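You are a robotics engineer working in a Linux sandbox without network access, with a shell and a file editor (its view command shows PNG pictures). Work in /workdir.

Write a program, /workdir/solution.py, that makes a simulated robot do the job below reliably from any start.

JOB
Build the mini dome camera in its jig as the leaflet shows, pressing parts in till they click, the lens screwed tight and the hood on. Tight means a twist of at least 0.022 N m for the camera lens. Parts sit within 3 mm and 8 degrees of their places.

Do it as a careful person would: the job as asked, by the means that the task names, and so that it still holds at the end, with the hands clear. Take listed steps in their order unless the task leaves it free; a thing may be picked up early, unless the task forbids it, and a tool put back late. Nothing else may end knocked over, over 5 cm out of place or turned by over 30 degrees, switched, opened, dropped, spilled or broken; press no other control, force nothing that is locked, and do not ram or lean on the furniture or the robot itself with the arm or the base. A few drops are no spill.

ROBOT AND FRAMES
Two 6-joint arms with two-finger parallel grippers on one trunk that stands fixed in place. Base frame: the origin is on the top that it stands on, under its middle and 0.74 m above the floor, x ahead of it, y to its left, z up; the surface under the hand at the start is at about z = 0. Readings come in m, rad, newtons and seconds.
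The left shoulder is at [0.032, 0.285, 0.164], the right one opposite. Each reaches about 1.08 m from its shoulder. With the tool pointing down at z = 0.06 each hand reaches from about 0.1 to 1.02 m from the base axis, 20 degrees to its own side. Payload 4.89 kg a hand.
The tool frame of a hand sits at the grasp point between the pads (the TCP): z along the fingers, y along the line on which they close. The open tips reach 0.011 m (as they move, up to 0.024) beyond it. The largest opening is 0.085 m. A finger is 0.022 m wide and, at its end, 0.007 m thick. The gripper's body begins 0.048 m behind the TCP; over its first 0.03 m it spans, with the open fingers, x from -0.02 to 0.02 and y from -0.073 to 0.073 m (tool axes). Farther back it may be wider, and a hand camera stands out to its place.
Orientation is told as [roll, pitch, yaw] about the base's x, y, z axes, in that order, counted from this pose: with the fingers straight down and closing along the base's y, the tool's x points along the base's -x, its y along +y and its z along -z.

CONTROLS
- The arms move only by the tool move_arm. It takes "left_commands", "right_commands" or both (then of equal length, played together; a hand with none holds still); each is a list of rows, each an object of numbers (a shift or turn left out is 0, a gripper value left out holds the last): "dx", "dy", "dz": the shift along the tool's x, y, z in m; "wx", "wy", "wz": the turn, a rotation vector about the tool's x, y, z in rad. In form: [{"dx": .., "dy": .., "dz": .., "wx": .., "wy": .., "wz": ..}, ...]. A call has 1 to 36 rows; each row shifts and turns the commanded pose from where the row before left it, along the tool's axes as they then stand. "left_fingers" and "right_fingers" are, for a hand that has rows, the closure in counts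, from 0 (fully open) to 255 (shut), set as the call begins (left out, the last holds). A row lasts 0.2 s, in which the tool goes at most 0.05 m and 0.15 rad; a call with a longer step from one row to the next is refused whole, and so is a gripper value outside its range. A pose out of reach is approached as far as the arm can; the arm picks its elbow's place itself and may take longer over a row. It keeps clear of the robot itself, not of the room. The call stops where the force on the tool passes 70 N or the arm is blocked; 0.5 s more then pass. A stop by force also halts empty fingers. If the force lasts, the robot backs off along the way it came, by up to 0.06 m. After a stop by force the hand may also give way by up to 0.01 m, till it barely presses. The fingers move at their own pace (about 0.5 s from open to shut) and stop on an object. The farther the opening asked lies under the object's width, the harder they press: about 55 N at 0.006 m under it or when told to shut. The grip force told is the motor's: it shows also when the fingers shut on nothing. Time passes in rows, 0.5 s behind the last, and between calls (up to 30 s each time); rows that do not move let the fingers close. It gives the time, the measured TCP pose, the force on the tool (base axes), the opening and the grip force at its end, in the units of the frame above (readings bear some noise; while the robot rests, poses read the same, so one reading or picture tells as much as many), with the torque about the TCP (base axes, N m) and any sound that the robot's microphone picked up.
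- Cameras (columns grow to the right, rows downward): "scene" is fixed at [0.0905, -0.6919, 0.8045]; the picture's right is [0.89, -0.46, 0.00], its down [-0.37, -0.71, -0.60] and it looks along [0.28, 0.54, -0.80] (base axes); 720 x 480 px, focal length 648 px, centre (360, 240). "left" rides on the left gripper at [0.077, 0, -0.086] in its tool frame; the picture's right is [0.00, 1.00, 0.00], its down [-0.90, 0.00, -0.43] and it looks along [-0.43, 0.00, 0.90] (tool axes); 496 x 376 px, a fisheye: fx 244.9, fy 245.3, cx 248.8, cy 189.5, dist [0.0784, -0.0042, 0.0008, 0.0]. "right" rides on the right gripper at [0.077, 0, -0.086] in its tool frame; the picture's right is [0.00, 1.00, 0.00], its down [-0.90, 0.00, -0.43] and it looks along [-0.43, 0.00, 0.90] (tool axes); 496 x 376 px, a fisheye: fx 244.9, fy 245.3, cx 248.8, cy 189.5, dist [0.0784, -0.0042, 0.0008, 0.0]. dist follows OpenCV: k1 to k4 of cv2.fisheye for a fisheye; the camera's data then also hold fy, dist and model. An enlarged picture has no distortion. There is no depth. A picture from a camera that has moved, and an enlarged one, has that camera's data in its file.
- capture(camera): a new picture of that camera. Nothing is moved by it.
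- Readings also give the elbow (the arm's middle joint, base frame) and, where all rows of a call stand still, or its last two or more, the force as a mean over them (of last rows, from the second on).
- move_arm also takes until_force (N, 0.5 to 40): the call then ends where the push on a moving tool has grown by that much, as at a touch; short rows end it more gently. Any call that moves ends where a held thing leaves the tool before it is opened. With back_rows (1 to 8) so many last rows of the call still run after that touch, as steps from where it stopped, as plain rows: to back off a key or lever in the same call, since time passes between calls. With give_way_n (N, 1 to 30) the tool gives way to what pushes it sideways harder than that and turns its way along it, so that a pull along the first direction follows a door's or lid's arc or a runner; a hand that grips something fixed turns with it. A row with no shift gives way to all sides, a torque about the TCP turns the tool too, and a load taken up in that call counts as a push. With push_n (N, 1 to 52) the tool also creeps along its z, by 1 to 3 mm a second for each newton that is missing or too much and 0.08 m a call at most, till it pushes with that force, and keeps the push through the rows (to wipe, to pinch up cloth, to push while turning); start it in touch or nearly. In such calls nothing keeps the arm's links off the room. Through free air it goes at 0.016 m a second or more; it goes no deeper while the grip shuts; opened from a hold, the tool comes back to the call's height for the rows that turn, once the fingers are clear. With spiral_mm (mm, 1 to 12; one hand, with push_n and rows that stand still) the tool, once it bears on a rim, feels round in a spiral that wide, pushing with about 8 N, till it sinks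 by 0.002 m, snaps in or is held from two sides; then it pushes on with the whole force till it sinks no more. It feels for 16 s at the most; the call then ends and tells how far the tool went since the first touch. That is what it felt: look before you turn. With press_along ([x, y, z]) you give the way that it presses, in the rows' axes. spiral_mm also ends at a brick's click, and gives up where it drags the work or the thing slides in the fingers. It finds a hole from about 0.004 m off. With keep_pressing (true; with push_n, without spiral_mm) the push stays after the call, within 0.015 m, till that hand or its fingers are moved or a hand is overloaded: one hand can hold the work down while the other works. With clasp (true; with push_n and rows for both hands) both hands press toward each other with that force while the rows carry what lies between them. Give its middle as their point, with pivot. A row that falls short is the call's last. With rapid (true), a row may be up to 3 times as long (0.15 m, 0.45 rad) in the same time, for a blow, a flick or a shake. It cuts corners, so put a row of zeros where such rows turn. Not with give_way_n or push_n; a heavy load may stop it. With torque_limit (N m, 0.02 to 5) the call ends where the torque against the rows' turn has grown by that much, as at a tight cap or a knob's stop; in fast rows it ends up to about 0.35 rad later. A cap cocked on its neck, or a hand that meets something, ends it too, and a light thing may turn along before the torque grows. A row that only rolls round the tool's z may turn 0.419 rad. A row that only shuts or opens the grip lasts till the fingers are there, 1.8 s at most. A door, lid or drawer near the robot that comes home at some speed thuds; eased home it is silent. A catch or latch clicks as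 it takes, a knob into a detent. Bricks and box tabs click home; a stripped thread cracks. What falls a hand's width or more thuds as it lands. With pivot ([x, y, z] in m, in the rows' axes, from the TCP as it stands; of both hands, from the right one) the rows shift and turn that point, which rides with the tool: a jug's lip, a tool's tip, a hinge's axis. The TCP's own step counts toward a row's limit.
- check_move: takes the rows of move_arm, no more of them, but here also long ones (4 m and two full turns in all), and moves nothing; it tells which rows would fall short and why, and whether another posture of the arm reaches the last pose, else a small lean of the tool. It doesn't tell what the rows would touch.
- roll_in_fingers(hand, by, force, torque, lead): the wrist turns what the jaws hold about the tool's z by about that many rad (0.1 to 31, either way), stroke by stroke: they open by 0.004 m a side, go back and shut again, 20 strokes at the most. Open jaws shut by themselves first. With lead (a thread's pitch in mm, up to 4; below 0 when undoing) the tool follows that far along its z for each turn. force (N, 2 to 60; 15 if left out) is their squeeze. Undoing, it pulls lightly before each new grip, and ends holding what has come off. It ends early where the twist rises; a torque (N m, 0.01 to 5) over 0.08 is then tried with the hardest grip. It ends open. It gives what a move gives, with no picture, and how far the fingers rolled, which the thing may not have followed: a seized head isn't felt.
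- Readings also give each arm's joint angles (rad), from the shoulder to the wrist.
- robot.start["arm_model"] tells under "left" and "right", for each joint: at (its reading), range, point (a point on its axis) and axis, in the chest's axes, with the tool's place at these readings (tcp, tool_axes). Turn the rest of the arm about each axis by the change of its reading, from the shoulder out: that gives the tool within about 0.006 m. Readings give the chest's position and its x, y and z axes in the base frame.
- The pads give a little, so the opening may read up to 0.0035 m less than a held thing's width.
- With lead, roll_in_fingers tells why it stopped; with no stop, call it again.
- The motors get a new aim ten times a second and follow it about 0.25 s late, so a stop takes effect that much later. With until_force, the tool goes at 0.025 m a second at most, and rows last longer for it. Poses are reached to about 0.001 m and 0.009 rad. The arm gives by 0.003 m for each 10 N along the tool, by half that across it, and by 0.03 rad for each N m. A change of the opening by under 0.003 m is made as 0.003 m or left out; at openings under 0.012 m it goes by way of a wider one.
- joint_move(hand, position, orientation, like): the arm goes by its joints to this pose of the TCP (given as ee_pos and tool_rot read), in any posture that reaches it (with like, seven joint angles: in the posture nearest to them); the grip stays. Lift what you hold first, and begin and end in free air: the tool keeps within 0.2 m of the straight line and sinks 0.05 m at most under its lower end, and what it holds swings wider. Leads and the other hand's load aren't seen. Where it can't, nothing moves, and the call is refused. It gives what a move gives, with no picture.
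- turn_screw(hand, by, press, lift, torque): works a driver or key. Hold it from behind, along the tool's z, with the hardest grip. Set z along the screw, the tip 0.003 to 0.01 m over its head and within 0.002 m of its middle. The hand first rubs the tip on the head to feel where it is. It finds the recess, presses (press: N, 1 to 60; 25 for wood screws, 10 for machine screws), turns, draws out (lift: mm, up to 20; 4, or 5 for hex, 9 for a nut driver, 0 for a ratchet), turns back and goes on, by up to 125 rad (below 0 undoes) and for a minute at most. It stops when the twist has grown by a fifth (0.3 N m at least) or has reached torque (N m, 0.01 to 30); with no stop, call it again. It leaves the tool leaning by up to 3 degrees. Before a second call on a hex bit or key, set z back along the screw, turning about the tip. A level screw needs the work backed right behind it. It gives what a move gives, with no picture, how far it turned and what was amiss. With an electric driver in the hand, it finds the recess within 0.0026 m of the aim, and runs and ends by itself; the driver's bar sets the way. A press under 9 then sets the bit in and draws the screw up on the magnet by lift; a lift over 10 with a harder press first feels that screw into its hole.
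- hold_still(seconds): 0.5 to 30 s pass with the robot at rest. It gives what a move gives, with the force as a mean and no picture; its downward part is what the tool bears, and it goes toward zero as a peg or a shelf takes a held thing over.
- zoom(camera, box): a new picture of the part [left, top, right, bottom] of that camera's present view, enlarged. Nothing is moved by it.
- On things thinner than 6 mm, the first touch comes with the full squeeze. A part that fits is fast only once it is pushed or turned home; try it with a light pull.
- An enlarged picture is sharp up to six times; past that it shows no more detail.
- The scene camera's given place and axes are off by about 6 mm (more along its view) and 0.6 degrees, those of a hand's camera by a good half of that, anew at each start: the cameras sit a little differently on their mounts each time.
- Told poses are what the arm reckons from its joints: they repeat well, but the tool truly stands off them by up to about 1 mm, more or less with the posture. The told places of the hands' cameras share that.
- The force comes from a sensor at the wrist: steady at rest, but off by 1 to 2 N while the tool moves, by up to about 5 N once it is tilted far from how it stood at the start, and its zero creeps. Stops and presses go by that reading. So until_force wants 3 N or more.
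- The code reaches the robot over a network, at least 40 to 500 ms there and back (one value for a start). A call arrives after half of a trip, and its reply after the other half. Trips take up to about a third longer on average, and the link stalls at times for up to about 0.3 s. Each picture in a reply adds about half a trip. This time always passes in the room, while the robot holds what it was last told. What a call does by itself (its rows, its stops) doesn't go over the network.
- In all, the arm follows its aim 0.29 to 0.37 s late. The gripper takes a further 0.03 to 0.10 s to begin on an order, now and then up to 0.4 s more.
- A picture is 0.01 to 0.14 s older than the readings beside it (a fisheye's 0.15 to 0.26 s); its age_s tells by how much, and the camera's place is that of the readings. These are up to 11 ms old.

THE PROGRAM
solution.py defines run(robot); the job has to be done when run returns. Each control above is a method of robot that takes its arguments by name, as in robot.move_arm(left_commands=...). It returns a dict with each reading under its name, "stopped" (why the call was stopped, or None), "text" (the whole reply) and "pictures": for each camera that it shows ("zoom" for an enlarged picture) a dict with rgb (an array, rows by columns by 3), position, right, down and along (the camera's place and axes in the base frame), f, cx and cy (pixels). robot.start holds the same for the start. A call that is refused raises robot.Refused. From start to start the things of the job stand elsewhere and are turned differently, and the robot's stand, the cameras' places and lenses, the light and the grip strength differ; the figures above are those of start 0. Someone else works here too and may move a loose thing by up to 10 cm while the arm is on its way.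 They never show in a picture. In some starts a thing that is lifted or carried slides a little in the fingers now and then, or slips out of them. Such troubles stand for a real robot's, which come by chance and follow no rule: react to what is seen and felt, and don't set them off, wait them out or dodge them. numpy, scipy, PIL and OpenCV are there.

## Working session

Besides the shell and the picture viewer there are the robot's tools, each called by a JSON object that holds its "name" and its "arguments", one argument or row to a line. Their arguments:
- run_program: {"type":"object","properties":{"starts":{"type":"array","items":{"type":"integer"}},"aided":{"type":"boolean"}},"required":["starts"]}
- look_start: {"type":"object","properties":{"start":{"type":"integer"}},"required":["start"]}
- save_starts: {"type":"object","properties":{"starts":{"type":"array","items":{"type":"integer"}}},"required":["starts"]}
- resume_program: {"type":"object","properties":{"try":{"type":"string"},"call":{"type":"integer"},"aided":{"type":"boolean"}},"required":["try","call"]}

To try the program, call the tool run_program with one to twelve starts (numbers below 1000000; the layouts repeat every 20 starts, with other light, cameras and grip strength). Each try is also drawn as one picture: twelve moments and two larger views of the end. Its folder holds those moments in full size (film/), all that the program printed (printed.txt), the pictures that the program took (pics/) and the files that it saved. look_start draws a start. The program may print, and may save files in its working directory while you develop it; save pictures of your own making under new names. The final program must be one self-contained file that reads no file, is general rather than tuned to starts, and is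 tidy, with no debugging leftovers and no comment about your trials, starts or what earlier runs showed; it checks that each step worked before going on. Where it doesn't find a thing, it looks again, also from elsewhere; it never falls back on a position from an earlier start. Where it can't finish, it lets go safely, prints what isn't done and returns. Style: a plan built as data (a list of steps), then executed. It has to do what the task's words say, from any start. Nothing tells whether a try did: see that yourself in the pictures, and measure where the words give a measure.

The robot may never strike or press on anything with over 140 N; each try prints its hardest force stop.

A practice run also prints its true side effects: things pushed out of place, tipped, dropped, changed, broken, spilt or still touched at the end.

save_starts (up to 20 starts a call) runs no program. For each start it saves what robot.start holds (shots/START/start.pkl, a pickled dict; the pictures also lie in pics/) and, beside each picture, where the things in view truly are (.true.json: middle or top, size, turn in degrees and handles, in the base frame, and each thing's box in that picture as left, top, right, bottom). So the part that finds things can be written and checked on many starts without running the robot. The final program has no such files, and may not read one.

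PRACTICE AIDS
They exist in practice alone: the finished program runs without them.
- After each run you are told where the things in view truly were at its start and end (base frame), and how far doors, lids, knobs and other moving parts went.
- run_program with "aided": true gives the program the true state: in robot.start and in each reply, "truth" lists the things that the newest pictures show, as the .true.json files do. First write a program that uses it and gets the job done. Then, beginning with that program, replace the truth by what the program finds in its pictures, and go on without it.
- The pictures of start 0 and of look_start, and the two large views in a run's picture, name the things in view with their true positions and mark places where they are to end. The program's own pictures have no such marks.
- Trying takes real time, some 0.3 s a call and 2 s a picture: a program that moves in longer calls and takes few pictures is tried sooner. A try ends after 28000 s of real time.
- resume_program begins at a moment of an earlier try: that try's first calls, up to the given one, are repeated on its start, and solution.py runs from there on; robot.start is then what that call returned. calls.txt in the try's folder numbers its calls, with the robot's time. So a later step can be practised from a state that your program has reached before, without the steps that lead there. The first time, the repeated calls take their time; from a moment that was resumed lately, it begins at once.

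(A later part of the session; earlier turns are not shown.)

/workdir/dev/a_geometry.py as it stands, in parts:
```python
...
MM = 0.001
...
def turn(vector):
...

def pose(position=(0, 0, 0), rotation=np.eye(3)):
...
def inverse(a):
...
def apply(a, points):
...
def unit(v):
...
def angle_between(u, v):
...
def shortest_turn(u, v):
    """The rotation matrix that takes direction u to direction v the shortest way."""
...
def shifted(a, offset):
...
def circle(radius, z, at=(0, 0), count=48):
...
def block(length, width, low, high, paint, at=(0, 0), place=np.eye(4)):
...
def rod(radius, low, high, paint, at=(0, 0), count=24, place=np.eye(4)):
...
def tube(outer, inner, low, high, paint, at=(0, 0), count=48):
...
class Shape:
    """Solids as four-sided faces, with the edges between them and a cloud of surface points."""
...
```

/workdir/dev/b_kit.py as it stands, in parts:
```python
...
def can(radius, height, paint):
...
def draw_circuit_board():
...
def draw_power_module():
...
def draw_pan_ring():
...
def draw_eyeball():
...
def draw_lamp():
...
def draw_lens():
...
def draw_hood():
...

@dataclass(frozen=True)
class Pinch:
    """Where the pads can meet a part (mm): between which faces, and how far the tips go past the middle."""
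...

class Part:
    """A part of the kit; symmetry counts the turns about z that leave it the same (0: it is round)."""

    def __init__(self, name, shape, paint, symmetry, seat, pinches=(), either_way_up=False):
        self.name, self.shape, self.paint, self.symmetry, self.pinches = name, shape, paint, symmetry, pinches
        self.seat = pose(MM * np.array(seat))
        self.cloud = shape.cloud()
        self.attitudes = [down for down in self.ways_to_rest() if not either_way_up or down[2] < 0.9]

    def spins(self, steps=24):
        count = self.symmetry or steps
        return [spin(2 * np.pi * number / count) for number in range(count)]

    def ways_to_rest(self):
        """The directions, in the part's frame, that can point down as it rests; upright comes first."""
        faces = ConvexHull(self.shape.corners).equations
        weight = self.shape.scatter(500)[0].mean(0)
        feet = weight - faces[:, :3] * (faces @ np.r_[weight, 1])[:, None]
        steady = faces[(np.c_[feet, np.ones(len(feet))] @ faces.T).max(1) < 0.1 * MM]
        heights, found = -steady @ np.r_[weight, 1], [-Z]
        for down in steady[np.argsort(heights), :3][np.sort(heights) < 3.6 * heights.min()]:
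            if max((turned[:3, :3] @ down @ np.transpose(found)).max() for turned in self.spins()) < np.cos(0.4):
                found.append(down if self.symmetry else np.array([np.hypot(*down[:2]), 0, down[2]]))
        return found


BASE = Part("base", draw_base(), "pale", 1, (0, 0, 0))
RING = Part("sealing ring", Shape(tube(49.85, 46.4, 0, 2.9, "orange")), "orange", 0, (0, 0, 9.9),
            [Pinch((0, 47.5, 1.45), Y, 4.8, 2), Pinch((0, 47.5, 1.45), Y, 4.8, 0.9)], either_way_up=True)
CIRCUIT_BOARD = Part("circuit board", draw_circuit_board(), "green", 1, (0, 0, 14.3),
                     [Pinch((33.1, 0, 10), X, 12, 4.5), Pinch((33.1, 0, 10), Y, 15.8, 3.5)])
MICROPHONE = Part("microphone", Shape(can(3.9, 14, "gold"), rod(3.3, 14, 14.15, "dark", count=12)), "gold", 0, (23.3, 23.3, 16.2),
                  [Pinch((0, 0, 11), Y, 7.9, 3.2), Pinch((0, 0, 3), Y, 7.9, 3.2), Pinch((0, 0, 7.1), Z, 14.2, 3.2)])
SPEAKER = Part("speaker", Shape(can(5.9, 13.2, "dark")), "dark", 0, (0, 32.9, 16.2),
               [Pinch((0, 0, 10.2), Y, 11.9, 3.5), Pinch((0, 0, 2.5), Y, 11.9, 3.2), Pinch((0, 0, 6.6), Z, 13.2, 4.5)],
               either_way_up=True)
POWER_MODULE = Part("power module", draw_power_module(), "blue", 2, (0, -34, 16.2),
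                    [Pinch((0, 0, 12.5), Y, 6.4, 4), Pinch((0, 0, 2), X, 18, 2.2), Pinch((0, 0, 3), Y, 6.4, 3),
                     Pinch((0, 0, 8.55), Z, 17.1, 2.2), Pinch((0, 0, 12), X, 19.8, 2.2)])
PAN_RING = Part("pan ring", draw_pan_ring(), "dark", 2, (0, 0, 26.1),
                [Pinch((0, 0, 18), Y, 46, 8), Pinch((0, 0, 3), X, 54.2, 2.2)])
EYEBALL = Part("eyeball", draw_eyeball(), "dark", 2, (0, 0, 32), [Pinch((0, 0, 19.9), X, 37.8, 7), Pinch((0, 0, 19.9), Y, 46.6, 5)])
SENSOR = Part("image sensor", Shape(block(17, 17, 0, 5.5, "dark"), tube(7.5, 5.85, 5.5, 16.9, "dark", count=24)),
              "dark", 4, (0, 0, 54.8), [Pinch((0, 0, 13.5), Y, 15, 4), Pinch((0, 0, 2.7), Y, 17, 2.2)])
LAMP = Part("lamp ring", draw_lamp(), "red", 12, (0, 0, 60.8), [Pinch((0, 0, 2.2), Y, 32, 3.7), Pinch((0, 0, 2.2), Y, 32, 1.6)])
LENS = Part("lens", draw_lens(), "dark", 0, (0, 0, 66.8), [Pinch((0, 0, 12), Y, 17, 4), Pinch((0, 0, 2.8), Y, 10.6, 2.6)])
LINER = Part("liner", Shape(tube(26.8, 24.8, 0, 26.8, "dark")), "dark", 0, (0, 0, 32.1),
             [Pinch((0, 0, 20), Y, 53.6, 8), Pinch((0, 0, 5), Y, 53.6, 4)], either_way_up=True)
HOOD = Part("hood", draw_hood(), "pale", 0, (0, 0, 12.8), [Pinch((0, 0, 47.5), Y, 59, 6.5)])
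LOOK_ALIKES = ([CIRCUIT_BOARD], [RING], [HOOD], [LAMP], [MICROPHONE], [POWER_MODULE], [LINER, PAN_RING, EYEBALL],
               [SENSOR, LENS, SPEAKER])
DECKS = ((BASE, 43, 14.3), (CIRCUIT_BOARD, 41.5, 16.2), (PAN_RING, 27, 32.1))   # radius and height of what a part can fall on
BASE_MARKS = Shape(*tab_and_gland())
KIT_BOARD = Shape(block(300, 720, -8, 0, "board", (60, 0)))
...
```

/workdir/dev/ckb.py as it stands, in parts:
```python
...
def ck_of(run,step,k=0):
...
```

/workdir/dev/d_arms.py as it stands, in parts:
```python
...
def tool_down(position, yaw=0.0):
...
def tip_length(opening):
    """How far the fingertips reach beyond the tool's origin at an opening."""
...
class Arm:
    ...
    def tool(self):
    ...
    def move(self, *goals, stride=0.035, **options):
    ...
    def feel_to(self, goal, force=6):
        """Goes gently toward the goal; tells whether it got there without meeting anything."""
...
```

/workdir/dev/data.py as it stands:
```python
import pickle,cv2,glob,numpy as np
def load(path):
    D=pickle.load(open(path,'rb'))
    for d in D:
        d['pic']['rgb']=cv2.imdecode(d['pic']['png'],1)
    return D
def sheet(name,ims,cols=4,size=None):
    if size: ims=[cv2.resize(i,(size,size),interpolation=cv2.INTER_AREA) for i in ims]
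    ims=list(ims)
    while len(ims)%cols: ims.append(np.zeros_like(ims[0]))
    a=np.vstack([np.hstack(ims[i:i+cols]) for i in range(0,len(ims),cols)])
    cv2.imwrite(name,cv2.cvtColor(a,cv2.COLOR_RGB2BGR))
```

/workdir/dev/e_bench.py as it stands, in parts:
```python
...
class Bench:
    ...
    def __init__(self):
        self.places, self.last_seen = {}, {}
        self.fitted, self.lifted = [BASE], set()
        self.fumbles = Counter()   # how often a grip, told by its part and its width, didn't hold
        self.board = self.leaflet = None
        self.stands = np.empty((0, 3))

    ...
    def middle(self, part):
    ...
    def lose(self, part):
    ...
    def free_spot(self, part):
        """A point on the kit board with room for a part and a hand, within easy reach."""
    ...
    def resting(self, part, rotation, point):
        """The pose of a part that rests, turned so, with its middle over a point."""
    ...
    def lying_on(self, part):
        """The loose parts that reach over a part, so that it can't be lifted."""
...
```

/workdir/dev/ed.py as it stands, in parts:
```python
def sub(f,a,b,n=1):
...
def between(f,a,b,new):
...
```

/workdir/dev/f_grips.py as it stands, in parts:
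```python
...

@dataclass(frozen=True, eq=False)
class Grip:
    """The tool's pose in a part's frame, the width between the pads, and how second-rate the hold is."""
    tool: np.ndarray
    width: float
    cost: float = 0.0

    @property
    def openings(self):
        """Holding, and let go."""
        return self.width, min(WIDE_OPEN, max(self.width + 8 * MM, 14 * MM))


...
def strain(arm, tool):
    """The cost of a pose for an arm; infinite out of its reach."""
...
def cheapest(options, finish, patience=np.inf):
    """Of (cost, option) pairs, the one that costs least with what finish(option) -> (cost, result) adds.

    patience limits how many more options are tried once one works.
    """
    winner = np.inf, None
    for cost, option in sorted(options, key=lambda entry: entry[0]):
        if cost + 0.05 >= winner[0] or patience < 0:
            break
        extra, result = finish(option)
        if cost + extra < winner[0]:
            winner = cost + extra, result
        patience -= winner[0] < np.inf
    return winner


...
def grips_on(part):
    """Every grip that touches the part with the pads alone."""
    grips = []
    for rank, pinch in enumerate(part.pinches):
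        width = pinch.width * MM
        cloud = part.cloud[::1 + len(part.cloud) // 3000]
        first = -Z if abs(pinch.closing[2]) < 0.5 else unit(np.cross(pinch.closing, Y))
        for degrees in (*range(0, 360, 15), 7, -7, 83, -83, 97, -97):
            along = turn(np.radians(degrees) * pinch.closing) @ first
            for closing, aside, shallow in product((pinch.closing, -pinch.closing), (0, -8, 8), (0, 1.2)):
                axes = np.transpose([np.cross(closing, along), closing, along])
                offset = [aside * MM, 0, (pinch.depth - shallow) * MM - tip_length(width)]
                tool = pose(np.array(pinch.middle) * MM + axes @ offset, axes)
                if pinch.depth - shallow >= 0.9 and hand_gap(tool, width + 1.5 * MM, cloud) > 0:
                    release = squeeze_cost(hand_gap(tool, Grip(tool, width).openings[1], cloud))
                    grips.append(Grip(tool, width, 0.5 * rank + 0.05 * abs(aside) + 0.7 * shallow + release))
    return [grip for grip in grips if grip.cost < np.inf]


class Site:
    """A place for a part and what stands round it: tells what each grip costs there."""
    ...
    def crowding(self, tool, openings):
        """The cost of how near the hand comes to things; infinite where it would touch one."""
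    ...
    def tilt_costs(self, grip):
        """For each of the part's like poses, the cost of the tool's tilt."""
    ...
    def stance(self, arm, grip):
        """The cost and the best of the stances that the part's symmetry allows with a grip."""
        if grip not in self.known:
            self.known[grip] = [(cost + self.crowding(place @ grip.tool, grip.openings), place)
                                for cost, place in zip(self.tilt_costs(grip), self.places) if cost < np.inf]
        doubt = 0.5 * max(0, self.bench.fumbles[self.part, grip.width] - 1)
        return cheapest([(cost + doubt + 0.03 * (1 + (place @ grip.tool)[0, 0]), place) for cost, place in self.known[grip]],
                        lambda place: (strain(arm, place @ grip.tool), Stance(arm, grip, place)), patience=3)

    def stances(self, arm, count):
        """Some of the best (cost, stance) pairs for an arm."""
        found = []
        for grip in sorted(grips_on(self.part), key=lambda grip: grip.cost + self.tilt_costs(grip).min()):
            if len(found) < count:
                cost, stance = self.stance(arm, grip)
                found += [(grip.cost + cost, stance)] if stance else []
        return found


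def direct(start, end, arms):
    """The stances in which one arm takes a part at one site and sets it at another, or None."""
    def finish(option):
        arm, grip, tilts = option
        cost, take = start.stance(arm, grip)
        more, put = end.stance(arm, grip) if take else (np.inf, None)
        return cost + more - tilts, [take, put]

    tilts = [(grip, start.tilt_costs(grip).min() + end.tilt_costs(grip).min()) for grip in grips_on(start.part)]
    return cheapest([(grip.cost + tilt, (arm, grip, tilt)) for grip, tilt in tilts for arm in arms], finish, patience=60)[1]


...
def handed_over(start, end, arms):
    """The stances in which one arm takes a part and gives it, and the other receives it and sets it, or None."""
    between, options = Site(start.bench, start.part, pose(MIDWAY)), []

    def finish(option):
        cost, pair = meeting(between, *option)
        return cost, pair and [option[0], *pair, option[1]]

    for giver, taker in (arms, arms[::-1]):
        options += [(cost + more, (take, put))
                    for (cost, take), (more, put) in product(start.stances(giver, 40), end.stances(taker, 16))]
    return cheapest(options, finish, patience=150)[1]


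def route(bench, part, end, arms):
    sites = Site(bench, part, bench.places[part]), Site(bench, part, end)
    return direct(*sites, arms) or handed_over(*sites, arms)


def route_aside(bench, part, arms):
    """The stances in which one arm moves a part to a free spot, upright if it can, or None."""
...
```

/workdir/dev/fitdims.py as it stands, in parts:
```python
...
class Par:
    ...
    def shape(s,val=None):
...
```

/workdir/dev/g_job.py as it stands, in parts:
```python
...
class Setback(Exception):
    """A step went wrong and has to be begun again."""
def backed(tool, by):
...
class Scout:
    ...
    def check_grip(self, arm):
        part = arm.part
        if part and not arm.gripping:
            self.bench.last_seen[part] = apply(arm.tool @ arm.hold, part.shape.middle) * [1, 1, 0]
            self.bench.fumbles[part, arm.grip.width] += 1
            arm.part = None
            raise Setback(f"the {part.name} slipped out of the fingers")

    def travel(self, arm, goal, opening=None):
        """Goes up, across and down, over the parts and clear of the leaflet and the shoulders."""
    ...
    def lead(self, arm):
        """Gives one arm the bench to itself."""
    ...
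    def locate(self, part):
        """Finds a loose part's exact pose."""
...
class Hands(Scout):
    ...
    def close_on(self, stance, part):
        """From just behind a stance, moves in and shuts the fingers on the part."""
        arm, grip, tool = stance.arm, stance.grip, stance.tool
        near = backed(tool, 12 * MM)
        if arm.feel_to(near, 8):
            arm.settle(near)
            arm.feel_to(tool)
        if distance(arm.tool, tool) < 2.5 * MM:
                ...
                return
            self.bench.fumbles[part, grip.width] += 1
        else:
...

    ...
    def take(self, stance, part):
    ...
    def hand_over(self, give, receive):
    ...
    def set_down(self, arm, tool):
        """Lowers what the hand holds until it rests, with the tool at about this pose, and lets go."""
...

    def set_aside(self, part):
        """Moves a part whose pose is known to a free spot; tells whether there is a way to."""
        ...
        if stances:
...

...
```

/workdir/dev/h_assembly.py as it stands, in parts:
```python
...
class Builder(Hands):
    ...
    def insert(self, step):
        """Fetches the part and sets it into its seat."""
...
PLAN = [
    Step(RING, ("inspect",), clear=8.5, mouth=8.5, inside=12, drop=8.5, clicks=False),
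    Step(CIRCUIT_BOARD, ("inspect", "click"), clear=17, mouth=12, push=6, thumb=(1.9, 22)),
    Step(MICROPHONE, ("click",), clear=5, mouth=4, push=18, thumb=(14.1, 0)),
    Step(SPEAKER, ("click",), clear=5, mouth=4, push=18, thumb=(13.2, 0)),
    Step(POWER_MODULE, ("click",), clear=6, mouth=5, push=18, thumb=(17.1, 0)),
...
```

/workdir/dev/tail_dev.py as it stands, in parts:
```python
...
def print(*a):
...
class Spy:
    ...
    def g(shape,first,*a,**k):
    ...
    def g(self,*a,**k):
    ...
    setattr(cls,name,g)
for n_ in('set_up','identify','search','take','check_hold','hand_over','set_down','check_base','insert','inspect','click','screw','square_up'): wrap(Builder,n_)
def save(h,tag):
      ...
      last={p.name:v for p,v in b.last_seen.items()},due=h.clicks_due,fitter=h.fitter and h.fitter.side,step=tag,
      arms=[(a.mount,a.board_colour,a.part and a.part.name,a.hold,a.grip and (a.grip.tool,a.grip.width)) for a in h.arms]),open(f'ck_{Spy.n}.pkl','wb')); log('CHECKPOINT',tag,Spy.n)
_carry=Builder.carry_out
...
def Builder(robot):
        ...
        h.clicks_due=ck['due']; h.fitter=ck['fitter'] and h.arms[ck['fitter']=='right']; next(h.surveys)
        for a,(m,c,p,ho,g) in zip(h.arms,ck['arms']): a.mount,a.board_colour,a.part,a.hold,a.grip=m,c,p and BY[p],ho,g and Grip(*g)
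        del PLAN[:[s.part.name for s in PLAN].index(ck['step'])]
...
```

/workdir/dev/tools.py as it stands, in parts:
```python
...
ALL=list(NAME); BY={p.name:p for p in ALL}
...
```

View /tmp/o.png

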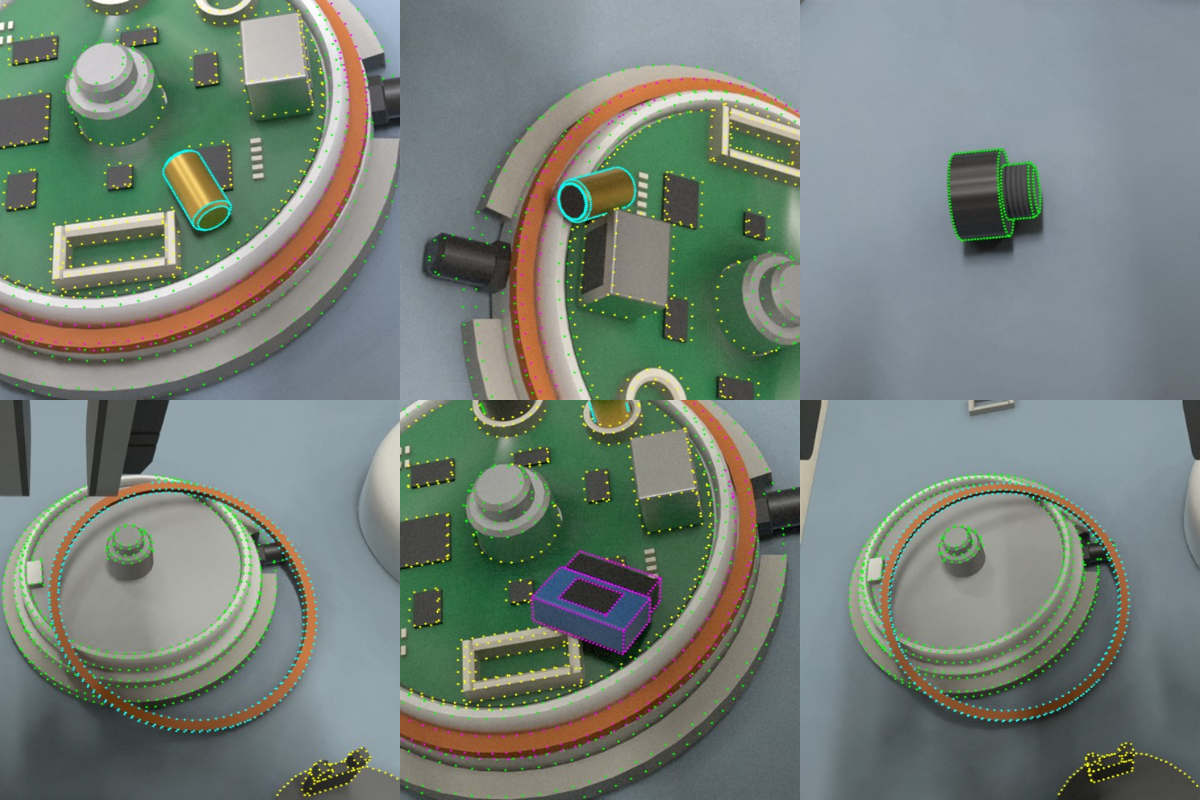

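```bash
cd /workdir/dev; export OMP_NUM_THREADS=1 OPENBLAS_NUM_THREADS=1; cat > test_att.py <<'E'
from ckb import *
def say(st): return f"{st.arm.side[0]}w{st.grip.width*1000:.0f}t{np.degrees(angle_between(st.tool[:3,2],-Z)):.0f}"
fmt=lambda r:'>'.join(map(say,r if len(r)==2 else r[::3]))+'*'*(len(r)>2) if r else 'NONE'
def trial(b,p,arms):
    st=next(s for s in PLAN if s.part is p); end=b.places[BASE]@p.seat@pose([0,0,(st.drop+1.1)*MM*(st.drop>0)]); out=''; t0=time.time()
    for k in range(3):
        r=route(b,p,end,arms)
        if r and (k or angle_between(r[-1].tool[:3,2],-Z)<=0.3): break
        r0=route_aside(b,p,arms); out+=f"A({fmt(r0)}"
        if not r0: out+=') '; break
        b.places[p]=r0[-1].place; out+=f":{np.degrees(angle_between(r0[-1].place[:3,2],Z)):.0f}) "
    return out+fmt(r)+f' {time.time()-t0:.0f}s'
if __name__=='__main__':
  for i in map(int,sys.argv[1:]):
    p=ALL[i]
    for down in p.attitudes:
        res=[]
        for yaw in (0.4,2.5):
            b,arms=ck_of('034_start259',p.name); b.places[p]=b.resting(p,turn(yaw*Z)@shortest_turn(down,-Z),np.array([.45,.1,0])*(p is not RING and p is not CIRCUIT_BOARD)*0+np.array([.42,.40,0]))
            res.append(trial(b,p,arms))
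        print(p.name,f'{np.degrees(angle_between(down,-Z)):.0f}',down[:2].round(1).tolist(),' | '.join(res),flush=True)
E
python3 - <<'E'
from tools import *
for p in ALL[1:]: print(p.name,[(round(np.degrees(angle_between(d,-Z))),round(np.degrees(np.arctan2(d[1],d[0])))) for d in p.attitudes])
E
(timeout 560 python3 test_att.py 1 3 5 7 9 11 > /tmp/a1.txt 2>&1 &) ; timeout 560 python3 test_att.py 10 2 4 6 8 12 > /tmp/a2.txt 2>&1; sleep 5; cat /tmp/a1.txt /tmp/a2.txt | cut -c1-230
```

```text
sealing ring [(0, -180)]
circuit board [(0, -180)]
microphone [(0, -180), (90, 0), (180, 0)]
speaker [(0, -180), (90, 0), (45, 0)]
power module [(0, -180), (90, -90), (180, -180), (90, 180)]
pan ring [(0, -180), (129, 0)]
eyeball [(0, -180), (180, 180), (50, 116), (50, 64), (50, 146), (50, 34), (50, 176), (77, 139), (77, 41), (77, 169), (89, 19), (101, 139), (101, 41), (101, 169), (112, 19), (120, 124), (120, 56), (90, 90)]
image sensor [(0, -180), (95, 90), (180, -180), (111, 128)]
lamp ring [(0, -180), (180, 0)]
lens [(0, -180), (180, 0), (90, 0), (59, 0)]
liner [(0, -180), (90, 0)]
hood [(0, -180), (122, 0), (172, 0)]
Traceback (most recent call last):
  File "/workdir/dev/test_att.py", line 19, in <module>
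    b,arms=ck_of('034_start259',p.name); b.places[p]=b.resting(p,turn(yaw*Z)@shortest_turn(down,-Z),np.array([.45,.1,0])*(p is not RING and p is not CIRCUIT_BOARD)*0+np.array([.42,.40,0]))
           ~~~~~^^^^^^^^^^^^^^^^^^^^^^^
  File "/workdir/dev/ckb.py", line 6, in ck_of
    ck=[c for c in cks if c['step']==step][k]
       ~~~~~~~~~~~~~~~~~~~~~~~~~~~~~~~~~~~^^^
IndexError: list index out of range
lens 0 [-0.0, -0.0] lw17t0>lw17t0 0s | lw17t0>lw17t0 0s
lens 180 [0.0, 0.0] lw11t30>rw17t15* 1s | lw11t30>rw17t15* 1s
lens 90 [1.0, 0.0] A(lw17t0>lw17t0:90) rw17t45>rw17t45 1s | A(lw17t0>lw17t0:90) A(rw17t0>rw17t0:90) rw17t45>rw17t45 13s
lens 59 [0.9, 0.0] A(lw17t29>lw17t30:0) rw17t0>rw17t0 0s | A(lw17t14>lw17t45:0) rw17t0>rw17t0 1s
circuit board 0 [-0.0, -0.0] lw12t0>lw12t0 1s | lw12t0>lw12t0 0s
speaker 0 [-0.0, -0.0] lw12t0>lw12t0 1s | lw12t0>lw12t0 0s
speaker 90 [1.0, 0.0] lw12t0>rw12t0* 3s | A(lw12t0>lw12t0:90) A(rw12t0>rw12t0:90) A(rw12t0>rw12t0:90) NONE 20s
speaker 45 [0.7, 0.0] lw12t30>lw12t15 1s | A(lw12t15>lw12t30:0) rw12t0>rw12t0 1s
pan ring 0 [-0.0, -0.0] lw46t0>lw46t0 1s | lw46t0>lw46t0 0s
pan ring 129 [0.8, -0.0] A(lw46t9>lw46t9:129) A(rw46t9>rw46t9:129) A(rw46t9>rw46t9:129) NONE 2s | A(lw46t9>lw46t9:129) A(rw46t9>rw46t9:129) A(rw46t9>rw46t9:129) NONE 2s
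image sensor 0 [-0.0, -0.0] lw15t0>lw15t0 1s | lw15t0>lw15t0 0s
image sensor 95 [0.0, 1.0] lw17t2>rw15t0* 1s | lw17t2>rw15t0* 1s
image sensor 180 [-0.0, -0.0] lw17t30>rw15t7* 1s | lw17t30>rw15t7* 1s
image sensor 111 [-0.6, 0.7] A(NONE) NONE 0s | A(NONE) NONE 0s
hood 0 [-0.0, -0.0] lw59t0>lw59t0 1s | lw59t0>lw59t0 0s
hood 122 [0.8, 0.0] lw59t17>rw59t0* 3s | lw59t17>rw59t0* 3s
hood 172 [0.1, 0.0] A(NONE) NONE 1s | A(NONE) NONE 1s
```

```bash
cd /workdir/dev; export OMP_NUM_THREADS=1 OPENBLAS_NUM_THREADS=1; cp -r /workdir/dev /tmp/dev_034 2>/dev/null; cat > /tmp/t6.py <<'E'
import sys; sys.path.insert(0,'/workdir/dev')
from ckb import *
import tools
from test_att import say,fmt
class G2(Grip):
    @property
    def openings(self): return self.width, self.width+4.2*MM
def make(part,pinches,cls,asides,shallows,degs):
    out=[]
    for pinch in pinches:
        width=pinch.width*MM; cloud=part.cloud
        first=pinch.first if hasattr(pinch,'first') else -Z if abs(pinch.closing[2])<0.5 else unit(np.cross(pinch.closing,Y))
        for d in degs:
            along=turn(np.radians(d)*pinch.closing)@first
            for c,a,s in product((pinch.closing,-pinch.closing),asides,shallows):
                axes=np.transpose([np.cross(c,along),c,along]); tool=pose(np.array(pinch.middle)*MM+axes@[a*MM,0,(pinch.depth-s)*MM-tip_length(width)],axes)
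                if pinch.depth-s>=0.9: out.append((cls(tool,width),a,s))
    return out
from types import SimpleNamespace as NS
for run,p in (('034_start302',MICROPHONE),('034_start305',MICROPHONE),('034_start313',POWER_MODULE)):
    b,arms=ck_of(run,p.name,3); pl=b.places[p]; s=Site(b,p,pl); R=pl[:3,:3]
    print(run,'tilt',np.degrees(angle_between(pl[:3,2],Z)).round())
    def rep(name,gs,s):
        r=[(s.stance(arm,g),a,sh) for g,a,sh in gs for arm in arms]; r=sorted([(c,say(st),a,sh) for (c,st),a,sh in r if st])
        print('  ',name,len(r),[(round(float(c),1),*x) for c,*x in r[:4]])
    D=(*range(0,360,15),7,-7,83,-83,97,-97)
    rep('narrow',make(p,p.pinches,G2,(0,-8,8),(0,1.2),D),s)
    rep('more',make(p,p.pinches,Grip,(0,-4,4,-8,8,-10,10),(0,1.2,2.2),D),s)
    rough=[]
    for c in circle(1,0,count=24)[:12]@R:
        e=p.shape.corners@c; rough.append(NS(middle=(p.shape.middle+c*((e.max()+e.min())/2-p.shape.middle@c))/MM,closing=c,width=round(np.ptp(e)/MM,1),depth=2.2,first=-R[2]))
    s=Site(b,p,pl); s.places=pl[None]
    rep('rough',make(p,rough,Grip,(0,-4,4,-8,8),(0,1.2),(0,15,-15)),s)
    rep('rough narrow',make(p,rough,G2,(0,-4,4,-8,8),(0,1.2),(0,15,-15)),s)
E
time python3 /tmp/t6.py
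```

```text
034_start302 tilt 90.0
   narrow 0 []
   more 8 [(3.7, 'rw8t45', 10, 2.2), (3.7, 'rw8t45', 10, 2.2), (3.7, 'lw8t45', 10, 2.2), (3.7, 'lw8t45', 10, 2.2)]
   rough 0 []
   rough narrow 0 []
034_start305 tilt 76.0
   narrow 0 []
   more 0 []
   rough 90 [(0.4, 'lw16t0', -8, 1.2), (0.4, 'rw16t0', -8, 1.2), (0.4, 'lw15t0', -8, 1.2), (0.4, 'lw16t0', -8, 1.2)]
   rough narrow 90 [(0.4, 'lw16t0', -8, 1.2), (0.4, 'rw16t0', -8, 1.2), (0.4, 'lw15t0', -8, 1.2), (0.4, 'lw16t0', -8, 1.2)]
034_start313 tilt 67.0
   narrow 68 [(0.8, 'rw20t16', 8, 1.2), (0.8, 'rw20t16', 8, 1.2), (0.9, 'lw20t16', -8, 1.2), (0.9, 'lw20t16', -8, 1.2)]
   more 140 [(0.8, 'rw20t16', 8, 1.2), (0.8, 'rw20t16', 8, 1.2), (0.8, 'rw20t16', 10, 1.2), (0.8, 'rw20t16', 10, 1.2)]
   rough 4 [(1.3, 'rw23t15', 8, 1.2), (1.3, 'lw23t15', -8, 1.2), (1.4, 'lw23t15', 8, 1.2), (1.5, 'rw23t15', -8, 1.2)]
   rough narrow 4 [(1.3, 'rw23t15', 8, 1.2), (1.3, 'lw23t15', -8, 1.2), (1.4, 'lw23t15', 8, 1.2), (1.5, 'rw23t15', -8, 1.2)]
real	0m39.697s
user	0m39.278s
sys	0m0.100s
```

```bash
cd /workdir/dev; export OMP_NUM_THREADS=1 OPENBLAS_NUM_THREADS=1; cat > e.py <<'E'
from ed import *
between('b_kit.py','@dataclass(frozen=True)\nclass Pinch','class Part:','''@dataclass(frozen=True, eq=False)
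class Pinch:
    """Where the pads can meet a part (mm): between which faces, how far the tips go past the middle, and how second-rate that is."""
    middle: tuple
    closing: np.ndarray
    width: float
    depth: float
    cost: float = 0.0


''')
between('b_kit.py','RING = Part(','LOOK_ALIKES =','''RING = Part("sealing ring", Shape(tube(49.85, 46.4, 0, 2.9, "orange")), "orange", 0, (0, 0, 9.9),
            [Pinch((0, 47.5, 1.45), Y, 4.8, 2), Pinch((0, 47.5, 1.45), Y, 4.8, 0.9, 2.5)], either_way_up=True)
CIRCUIT_BOARD = Part("circuit board", draw_circuit_board(), "green", 1, (0, 0, 14.3),
                     [Pinch((33.1, 0, 10), X, 12, 4.5), Pinch((33.1, 0, 10), Y, 15.8, 3.5, 0.5)])
MICROPHONE = Part("microphone", Shape(can(3.9, 14, "gold"), rod(3.3, 14, 14.15, "dark", count=12)), "gold", 0, (23.3, 23.3, 16.2),
                  [Pinch((0, 0, 11), Y, 7.9, 3.2), Pinch((0, 0, 3), Y, 7.9, 3.2, 0.5), Pinch((0, 0, 7.1), Z, 14.2, 3.2, 1)])
SPEAKER = Part("speaker", Shape(can(5.9, 13.2, "dark")), "dark", 0, (0, 32.9, 16.2),
               [Pinch((0, 0, 10.2), Y, 11.9, 3.5), Pinch((0, 0, 2.5), Y, 11.9, 3.2, 0.5), Pinch((0, 0, 6.6), Z, 13.2, 4.5, 1)],
               either_way_up=True)
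POWER_MODULE = Part("power module", draw_power_module(), "blue", 2, (0, -34, 16.2),
                    [Pinch((0, 0, 12.5), Y, 6.4, 4), Pinch((0, 0, 2), X, 18, 2.2, 0.5), Pinch((0, 0, 3), Y, 6.4, 3, 1),
                     Pinch((0, 0, 8.55), Z, 17.1, 2.2, 1.5), Pinch((0, 0, 12), X, 19.8, 2.2, 2)])
PAN_RING = Part("pan ring", draw_pan_ring(), "dark", 2, (0, 0, 26.1),
                [Pinch((0, 0, 18), Y, 46, 8), Pinch((0, 0, 3), X, 54.2, 2.2, 0.5), Pinch((0, 0, 3), Y, 54.2, 2.2, 1)])
EYEBALL = Part("eyeball", draw_eyeball(), "dark", 2, (0, 0, 32),
               [Pinch((0, 0, 19.9), X, 37.8, 7), Pinch((0, 0, 19.9), Y, 46.6, 5, 0.5),
                *(Pinch((0, 0, 19.9), turn(yaw * Z) @ X, 37.8, 4, 1.5) for yaw in (-0.6, 0.6))])
SENSOR = Part("image sensor", Shape(block(17, 17, 0, 5.5, "dark"), tube(7.5, 5.85, 5.5, 16.9, "dark", count=24)),
              "dark", 4, (0, 0, 54.8), [Pinch((0, 0, 13.5), Y, 15, 4), Pinch((0, 0, 2.7), Y, 17, 2.2, 0.5)])
LAMP = Part("lamp ring", draw_lamp(), "red", 12, (0, 0, 60.8),
            [Pinch((0, 0, 2.2), Y, 32, 3.7), Pinch((0, 0, 2.2), Y, 32, 1.6, 0.5)])
LENS = Part("lens", draw_lens(), "dark", 0, (0, 0, 66.8), [Pinch((0, 0, 12), Y, 17, 4), Pinch((0, 0, 2.3), Y, 10.6, 2.6, 0.5)])
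LINER = Part("liner", Shape(tube(26.8, 24.8, 0, 26.8, "dark")), "dark", 0, (0, 0, 32.1),
             [Pinch((0, 0, 20), Y, 53.6, 8), Pinch((0, 0, 5), Y, 53.6, 4, 0.5)], either_way_up=True)
HOOD = Part("hood", draw_hood(), "pale", 0, (0, 0, 12.8), [Pinch((0, 0, 47.5), Y, 59, 6.5)])
''')
between('f_grips.py','''    """The tool's pose in a part's frame, the width''','''    @property
    def openings''','''    """A pinch with the tool's pose in the part's frame, and how second-rate the hold is."""
    pinch: Pinch
    tool: np.ndarray
    cost: float = 0.0

    @property
    def width(self):
        return self.pinch.width * MM

''')
sub('f_grips.py','for rank, pinch in enumerate(part.pinches):','for pinch in part.pinches:')
sub('f_grips.py','Grip(tool, width).openings','Grip(pinch, tool).openings')
sub('f_grips.py','Grip(tool, width, 0.5 * rank +','Grip(pinch, tool, pinch.cost +')
sub('f_grips.py','self.bench.fumbles[self.part, grip.width]','self.bench.fumbles[grip.pinch]')
sub('g_job.py','self.bench.fumbles[part, arm.grip.width]','self.bench.fumbles[arm.grip.pinch]')
sub('g_job.py','self.bench.fumbles[part, grip.width]','self.bench.fumbles[grip.pinch]')
sub('e_bench.py',"# how often a grip, told by its part and its width, didn't hold","# how often each pinch didn't hold")
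sub('f_grips.py','patience -= winner[0] < np.inf','patience -= winner[0] < cost + 4')
sub('f_grips.py','are tried once one works.','are tried once one works fairly well.')
between('f_grips.py','''        """Some of the best (cost, stance) pairs''','''def direct(''','''        """So many of the best (cost, stance) pairs for an arm with each pinch."""
        found = {pinch: [] for pinch in self.part.pinches}
        for grip in sorted(grips_on(self.part), key=lambda grip: grip.cost + self.tilt_costs(grip).min()):
            if len(found[grip.pinch]) < count:
                cost, stance = self.stance(arm, grip)
                found[grip.pinch] += [(grip.cost + cost, stance)] if stance else []
        return sum(found.values(), [])


''')
sub('f_grips.py','start.stances(giver, 40)','start.stances(giver, 50)')
s=open('f_grips.py').read(); s=s[:s.index('def route(bench')]+'''def route(bench, part, end, arms, any_yaw=False):
    sites = Site(bench, part, bench.places[part]), Site(bench, part, end, any_yaw)
    return direct(*sites, arms) or handed_over(*sites, arms)


def route_aside(bench, part, arms):
    """The stances in which a part gets to a free spot, as nearly upright as it can, or None."""
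    spot = bench.free_spot(part)
    for down in sorted(part.attitudes[:4], key=lambda down: down[2]):
        stances = route(bench, part, bench.resting(part, shortest_turn(down, -Z), spot), arms, any_yaw=True)
        if stances:
            return stances
    return None


def drag_for(bench, part, arms):
    """An arm, its pose with shut fingertips on top of a part, and the shift that draws the part toward room; or None."""
    site, cloud = Site(bench, part, bench.places[part]), apply(bench.places[part], part.cloud)
    top, points = cloud[cloud[:, 2] > cloud[:, 2].max() - MM], bench.points(without=[part])
    point = top[np.linalg.norm(top - top.mean(0), axis=1).argmin()]
    hurdles = cKDTree(points[points[:, 2] > cloud[:, 2].min() + 2.5 * MM, :2])

    def finish(option):
        arm, tool, shift = option
        return sum(strain(arm, each) + site.crowding(each, [0]) for each in (tool, shifted(tool, shift))), option

    options = []
    for shift in circle(25 * MM, 0, count=16):
        room = hurdles.query(np.linspace(point, point + shift, 6)[:, :2])[0]
        options += [(np.mean(0.05 / (room + MM)), (arm, tool_down(point + tip_length(0) * Z, yaw), shift))
                    for arm in arms for yaw in np.arange(-1.5, 1.6, 0.5)]
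    return cheapest(options, finish)[1]
'''
open('f_grips.py','w').write(s)
sub('g_job.py','''        arm, grip, tool = stance.arm, stance.grip, stance.tool
''','''        arm, grip = stance.arm, stance.grip
        tool = backed(stance.tool, -0.5 * MM * min(2, self.bench.fumbles[grip.pinch]))
''')
sub('g_job.py','moves in and shuts the fingers on the part."""','moves in, a little deeper after a fumble, and shuts the fingers on the part."""')
s=open('g_job.py').read(); s=s[:s.index('    def set_aside(')]+'''    def pick_up(self, part, stances):
        """Gets the part into the hand of the last of a route's stances, and gives that stance."""
        self.take(stances[0], part)
        if len(stances) > 2:
            self.hand_over(*stances[1:3])
        return stances[-1]

    def drag(self, arm, tool, shift):
        self.lead(arm)
        self.travel(arm, shifted(tool, 15 * MM * Z), 0)
        arm.feel_to(shifted(tool, -3 * MM * Z), 4)
        arm.feel_to(shifted(arm.tool, shift - 0.7 * MM * Z), 12)
        arm.move(shifted(arm.tool, 0.04 * Z))

    def set_aside(self, part):
        """Moves a part whose pose is known to a free spot, or else drags it a bit; tells whether there is a way to."""
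        bench = self.bench
        if stances := route_aside(bench, part, self.arms):
            put = self.pick_up(part, stances)
            self.set_down(put.arm, put.place @ inverse(put.arm.hold))
        elif drag := drag_for(bench, part, self.arms):
            self.drag(*drag)
            bench.lose(part)
        else:
            return False
        return True

    def fetch(self, part, end):
        """Gets the part into the hand that can set it at the end; gives the stance in which to do so."""
        self.locate(part)
        for other in list(self.bench.lying_on(part)):
            self.locate(other)
            if other in self.bench.lying_on(part) and self.set_aside(other):
                self.locate(part)
        stances = route(self.bench, part, end, self.arms)
        if (not stances or angle_between(stances[-1].tool[:3, 2], -Z) > 0.3) and self.set_aside(part):
            self.locate(part)
            stances = route(self.bench, part, end, self.arms)
        if not stances:
            raise Setback(f"no grip on the {part.name} is free")
        return self.pick_up(part, stances)
'''
open('g_job.py','w').write(s)
sub('tail_dev.py','a.grip and (a.grip.tool,a.grip.width)','a.grip and (a.grip.pinch.width,a.grip.tool)')
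sub('tail_dev.py','g and Grip(*g)','g and Grip(Pinch((0,0,0),Y,g[0],2),g[1])')
sub('tail_dev.py',"'set_down','check_base'","'set_down','drag','check_base'")
sub('test_att.py',"np.array([.45,.1,0])*(p is not RING and p is not CIRCUIT_BOARD)*0+","")
E
python3 e.py; python3 build.py tail_dev.py tail_drop.py
(timeout 560 python3 test_att.py 3 5 9 11 7 > /tmp/a1.txt 2>&1 &) ; timeout 560 python3 test_att.py 10 4 6 8 12 > /tmp/a2.txt 2>&1; sleep 30; cat /tmp/a1.txt /tmp/a2.txt | cut -c1-230
```

```text
2012 lines
microphone 0 [-0.0, -0.0] lw8t0>lw8t0 0s | lw8t0>lw8t0 0s
microphone 90 [1.0, 0.0] lw8t0>rw8t0* 3s | lw8t0>rw8t0* 3s
microphone 180 [0.0, 0.0] lw8t30>rw8t7* 2s | lw8t30>rw8t7* 2s
power module 0 [-0.0, -0.0] lw6t0>lw6t0 1s | lw6t0>lw6t0 0s
power module 90 [0.0, -1.0] lw18t0>rw6t0* 2s | lw18t0>rw6t0* 1s
power module 180 [-0.0, -0.0] lw6t30>rw6t7* 1s | lw6t30>rw6t7* 1s
power module 90 [-1.0, 0.0] lw6t0>rw6t0* 2s | lw6t0>rw6t0* 2s
lamp ring 0 [-0.0, -0.0] lw32t0>lw32t0 0s | lw32t0>lw32t0 0s
lamp ring 180 [0.0, 0.0] lw32t30>rw32t7* 2s | lw32t30>rw32t7* 2s
liner 0 [-0.0, -0.0] lw54t0>lw54t0 1s | lw54t0>lw54t0 0s
liner 90 [1.0, 0.0] A(lw54t45>lw54t45:0) rw54t0>rw54t0 1s | lw54t0>rw54t0* 7s
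eyeball 0 [-0.0, -0.0] lw38t0>lw38t0 2s | lw38t0>lw38t0 0s
eyeball 180 [-0.0, 0.0] lw47t30>rw38t15* 2s | lw47t30>rw38t15* 2s
eyeball 50 [-0.3, 0.7] A(lw38t20>lw38t45:0) rw38t0>rw38t0 0s | A(lw38t26>lw38t30:0) rw38t0>rw38t0 0s
eyeball 50 [0.3, 0.7] lw38t37>lw38t15 0s | A(lw38t20>lw38t45:0) rw38t0>rw38t0 0s
eyeball 50 [-0.6, 0.4] A(lw47t25>lw47t45:0) rw38t0>rw38t0 1s | lw38t37>lw38t15 0s
eyeball 50 [0.6, 0.4] lw38t37>lw38t15 0s | A(rw38t24>rw38t30:0) rw38t0>rw38t0 1s
eyeball 50 [-0.8, 0.1] lw47t25>rw38t0* 2s | rw47t25>lw38t0* 1s
eyeball 77 [-0.7, 0.6] A(lw38t15>rw38t0*:0) rw38t0>rw38t0 9s | A(lw38t35>lw38t45:0) rw38t0>rw38t0 4s
eyeball 77 [0.7, 0.6] A(lw38t35>lw38t45:0) rw38t0>rw38t0 6s | A(lw38t15>rw38t0*:0) rw38t0>rw38t0 7s
eyeball 77 [-1.0, 0.2] lw47t12>rw38t0* 3s | lw47t12>rw38t0* 3s
eyeball 89 [0.9, 0.3] lw47t19>rw38t0* 2s | lw47t19>rw38t0* 4s
lens 0 [-0.0, -0.0] lw17t0>lw17t0 0s | lw17t0>lw17t0 0s
lens 180 [0.0, 0.0] lw11t30>rw17t7* 1s | lw11t30>rw17t7* 1s
lens 90 [1.0, 0.0] A(lw11t7>rw17t0*:0) rw17t0>rw17t0 7s | lw11t7>rw17t0* 8s
lens 59 [0.9, 0.0] A(lw17t29>lw17t30:0) rw17t0>rw17t0 0s | A(lw17t14>lw17t45:0) rw17t0>rw17t0 1s
speaker 0 [-0.0, -0.0] lw12t0>lw12t0 1s | lw12t0>lw12t0 0s
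speaker 90 [1.0, 0.0] lw12t0>rw12t0* 4s | lw12t0>rw12t0* 4s
speaker 45 [0.7, 0.0] lw12t30>lw12t15 1s | A(lw12t15>lw12t30:0) rw12t0>rw12t0 1s
pan ring 0 [-0.0, -0.0] lw46t0>lw46t0 1s | lw46t0>lw46t0 0s
pan ring 129 [0.8, -0.0] lw54t9>rw46t0* 2s | lw54t9>rw46t0* 1s
image sensor 0 [-0.0, -0.0] lw15t0>lw15t0 1s | lw15t0>lw15t0 0s
image sensor 95 [0.0, 1.0] lw17t2>rw15t0* 2s | lw17t2>rw15t0* 2s
image sensor 180 [-0.0, -0.0] lw17t30>rw15t7* 1s | lw17t30>rw15t7* 1s
image sensor 111 [-0.6, 0.7] A(NONE) NONE 2s | A(NONE) NONE 2s
hood 0 [-0.0, -0.0] lw59t0>lw59t0 1s | lw59t0>lw59t0 0s
hood 122 [0.8, 0.0] lw59t17>rw59t0* 3s | lw59t17>rw59t0* 3s
hood 172 [0.1, 0.0] A(NONE) NONE 1s | A(NONE) NONE 1s
```

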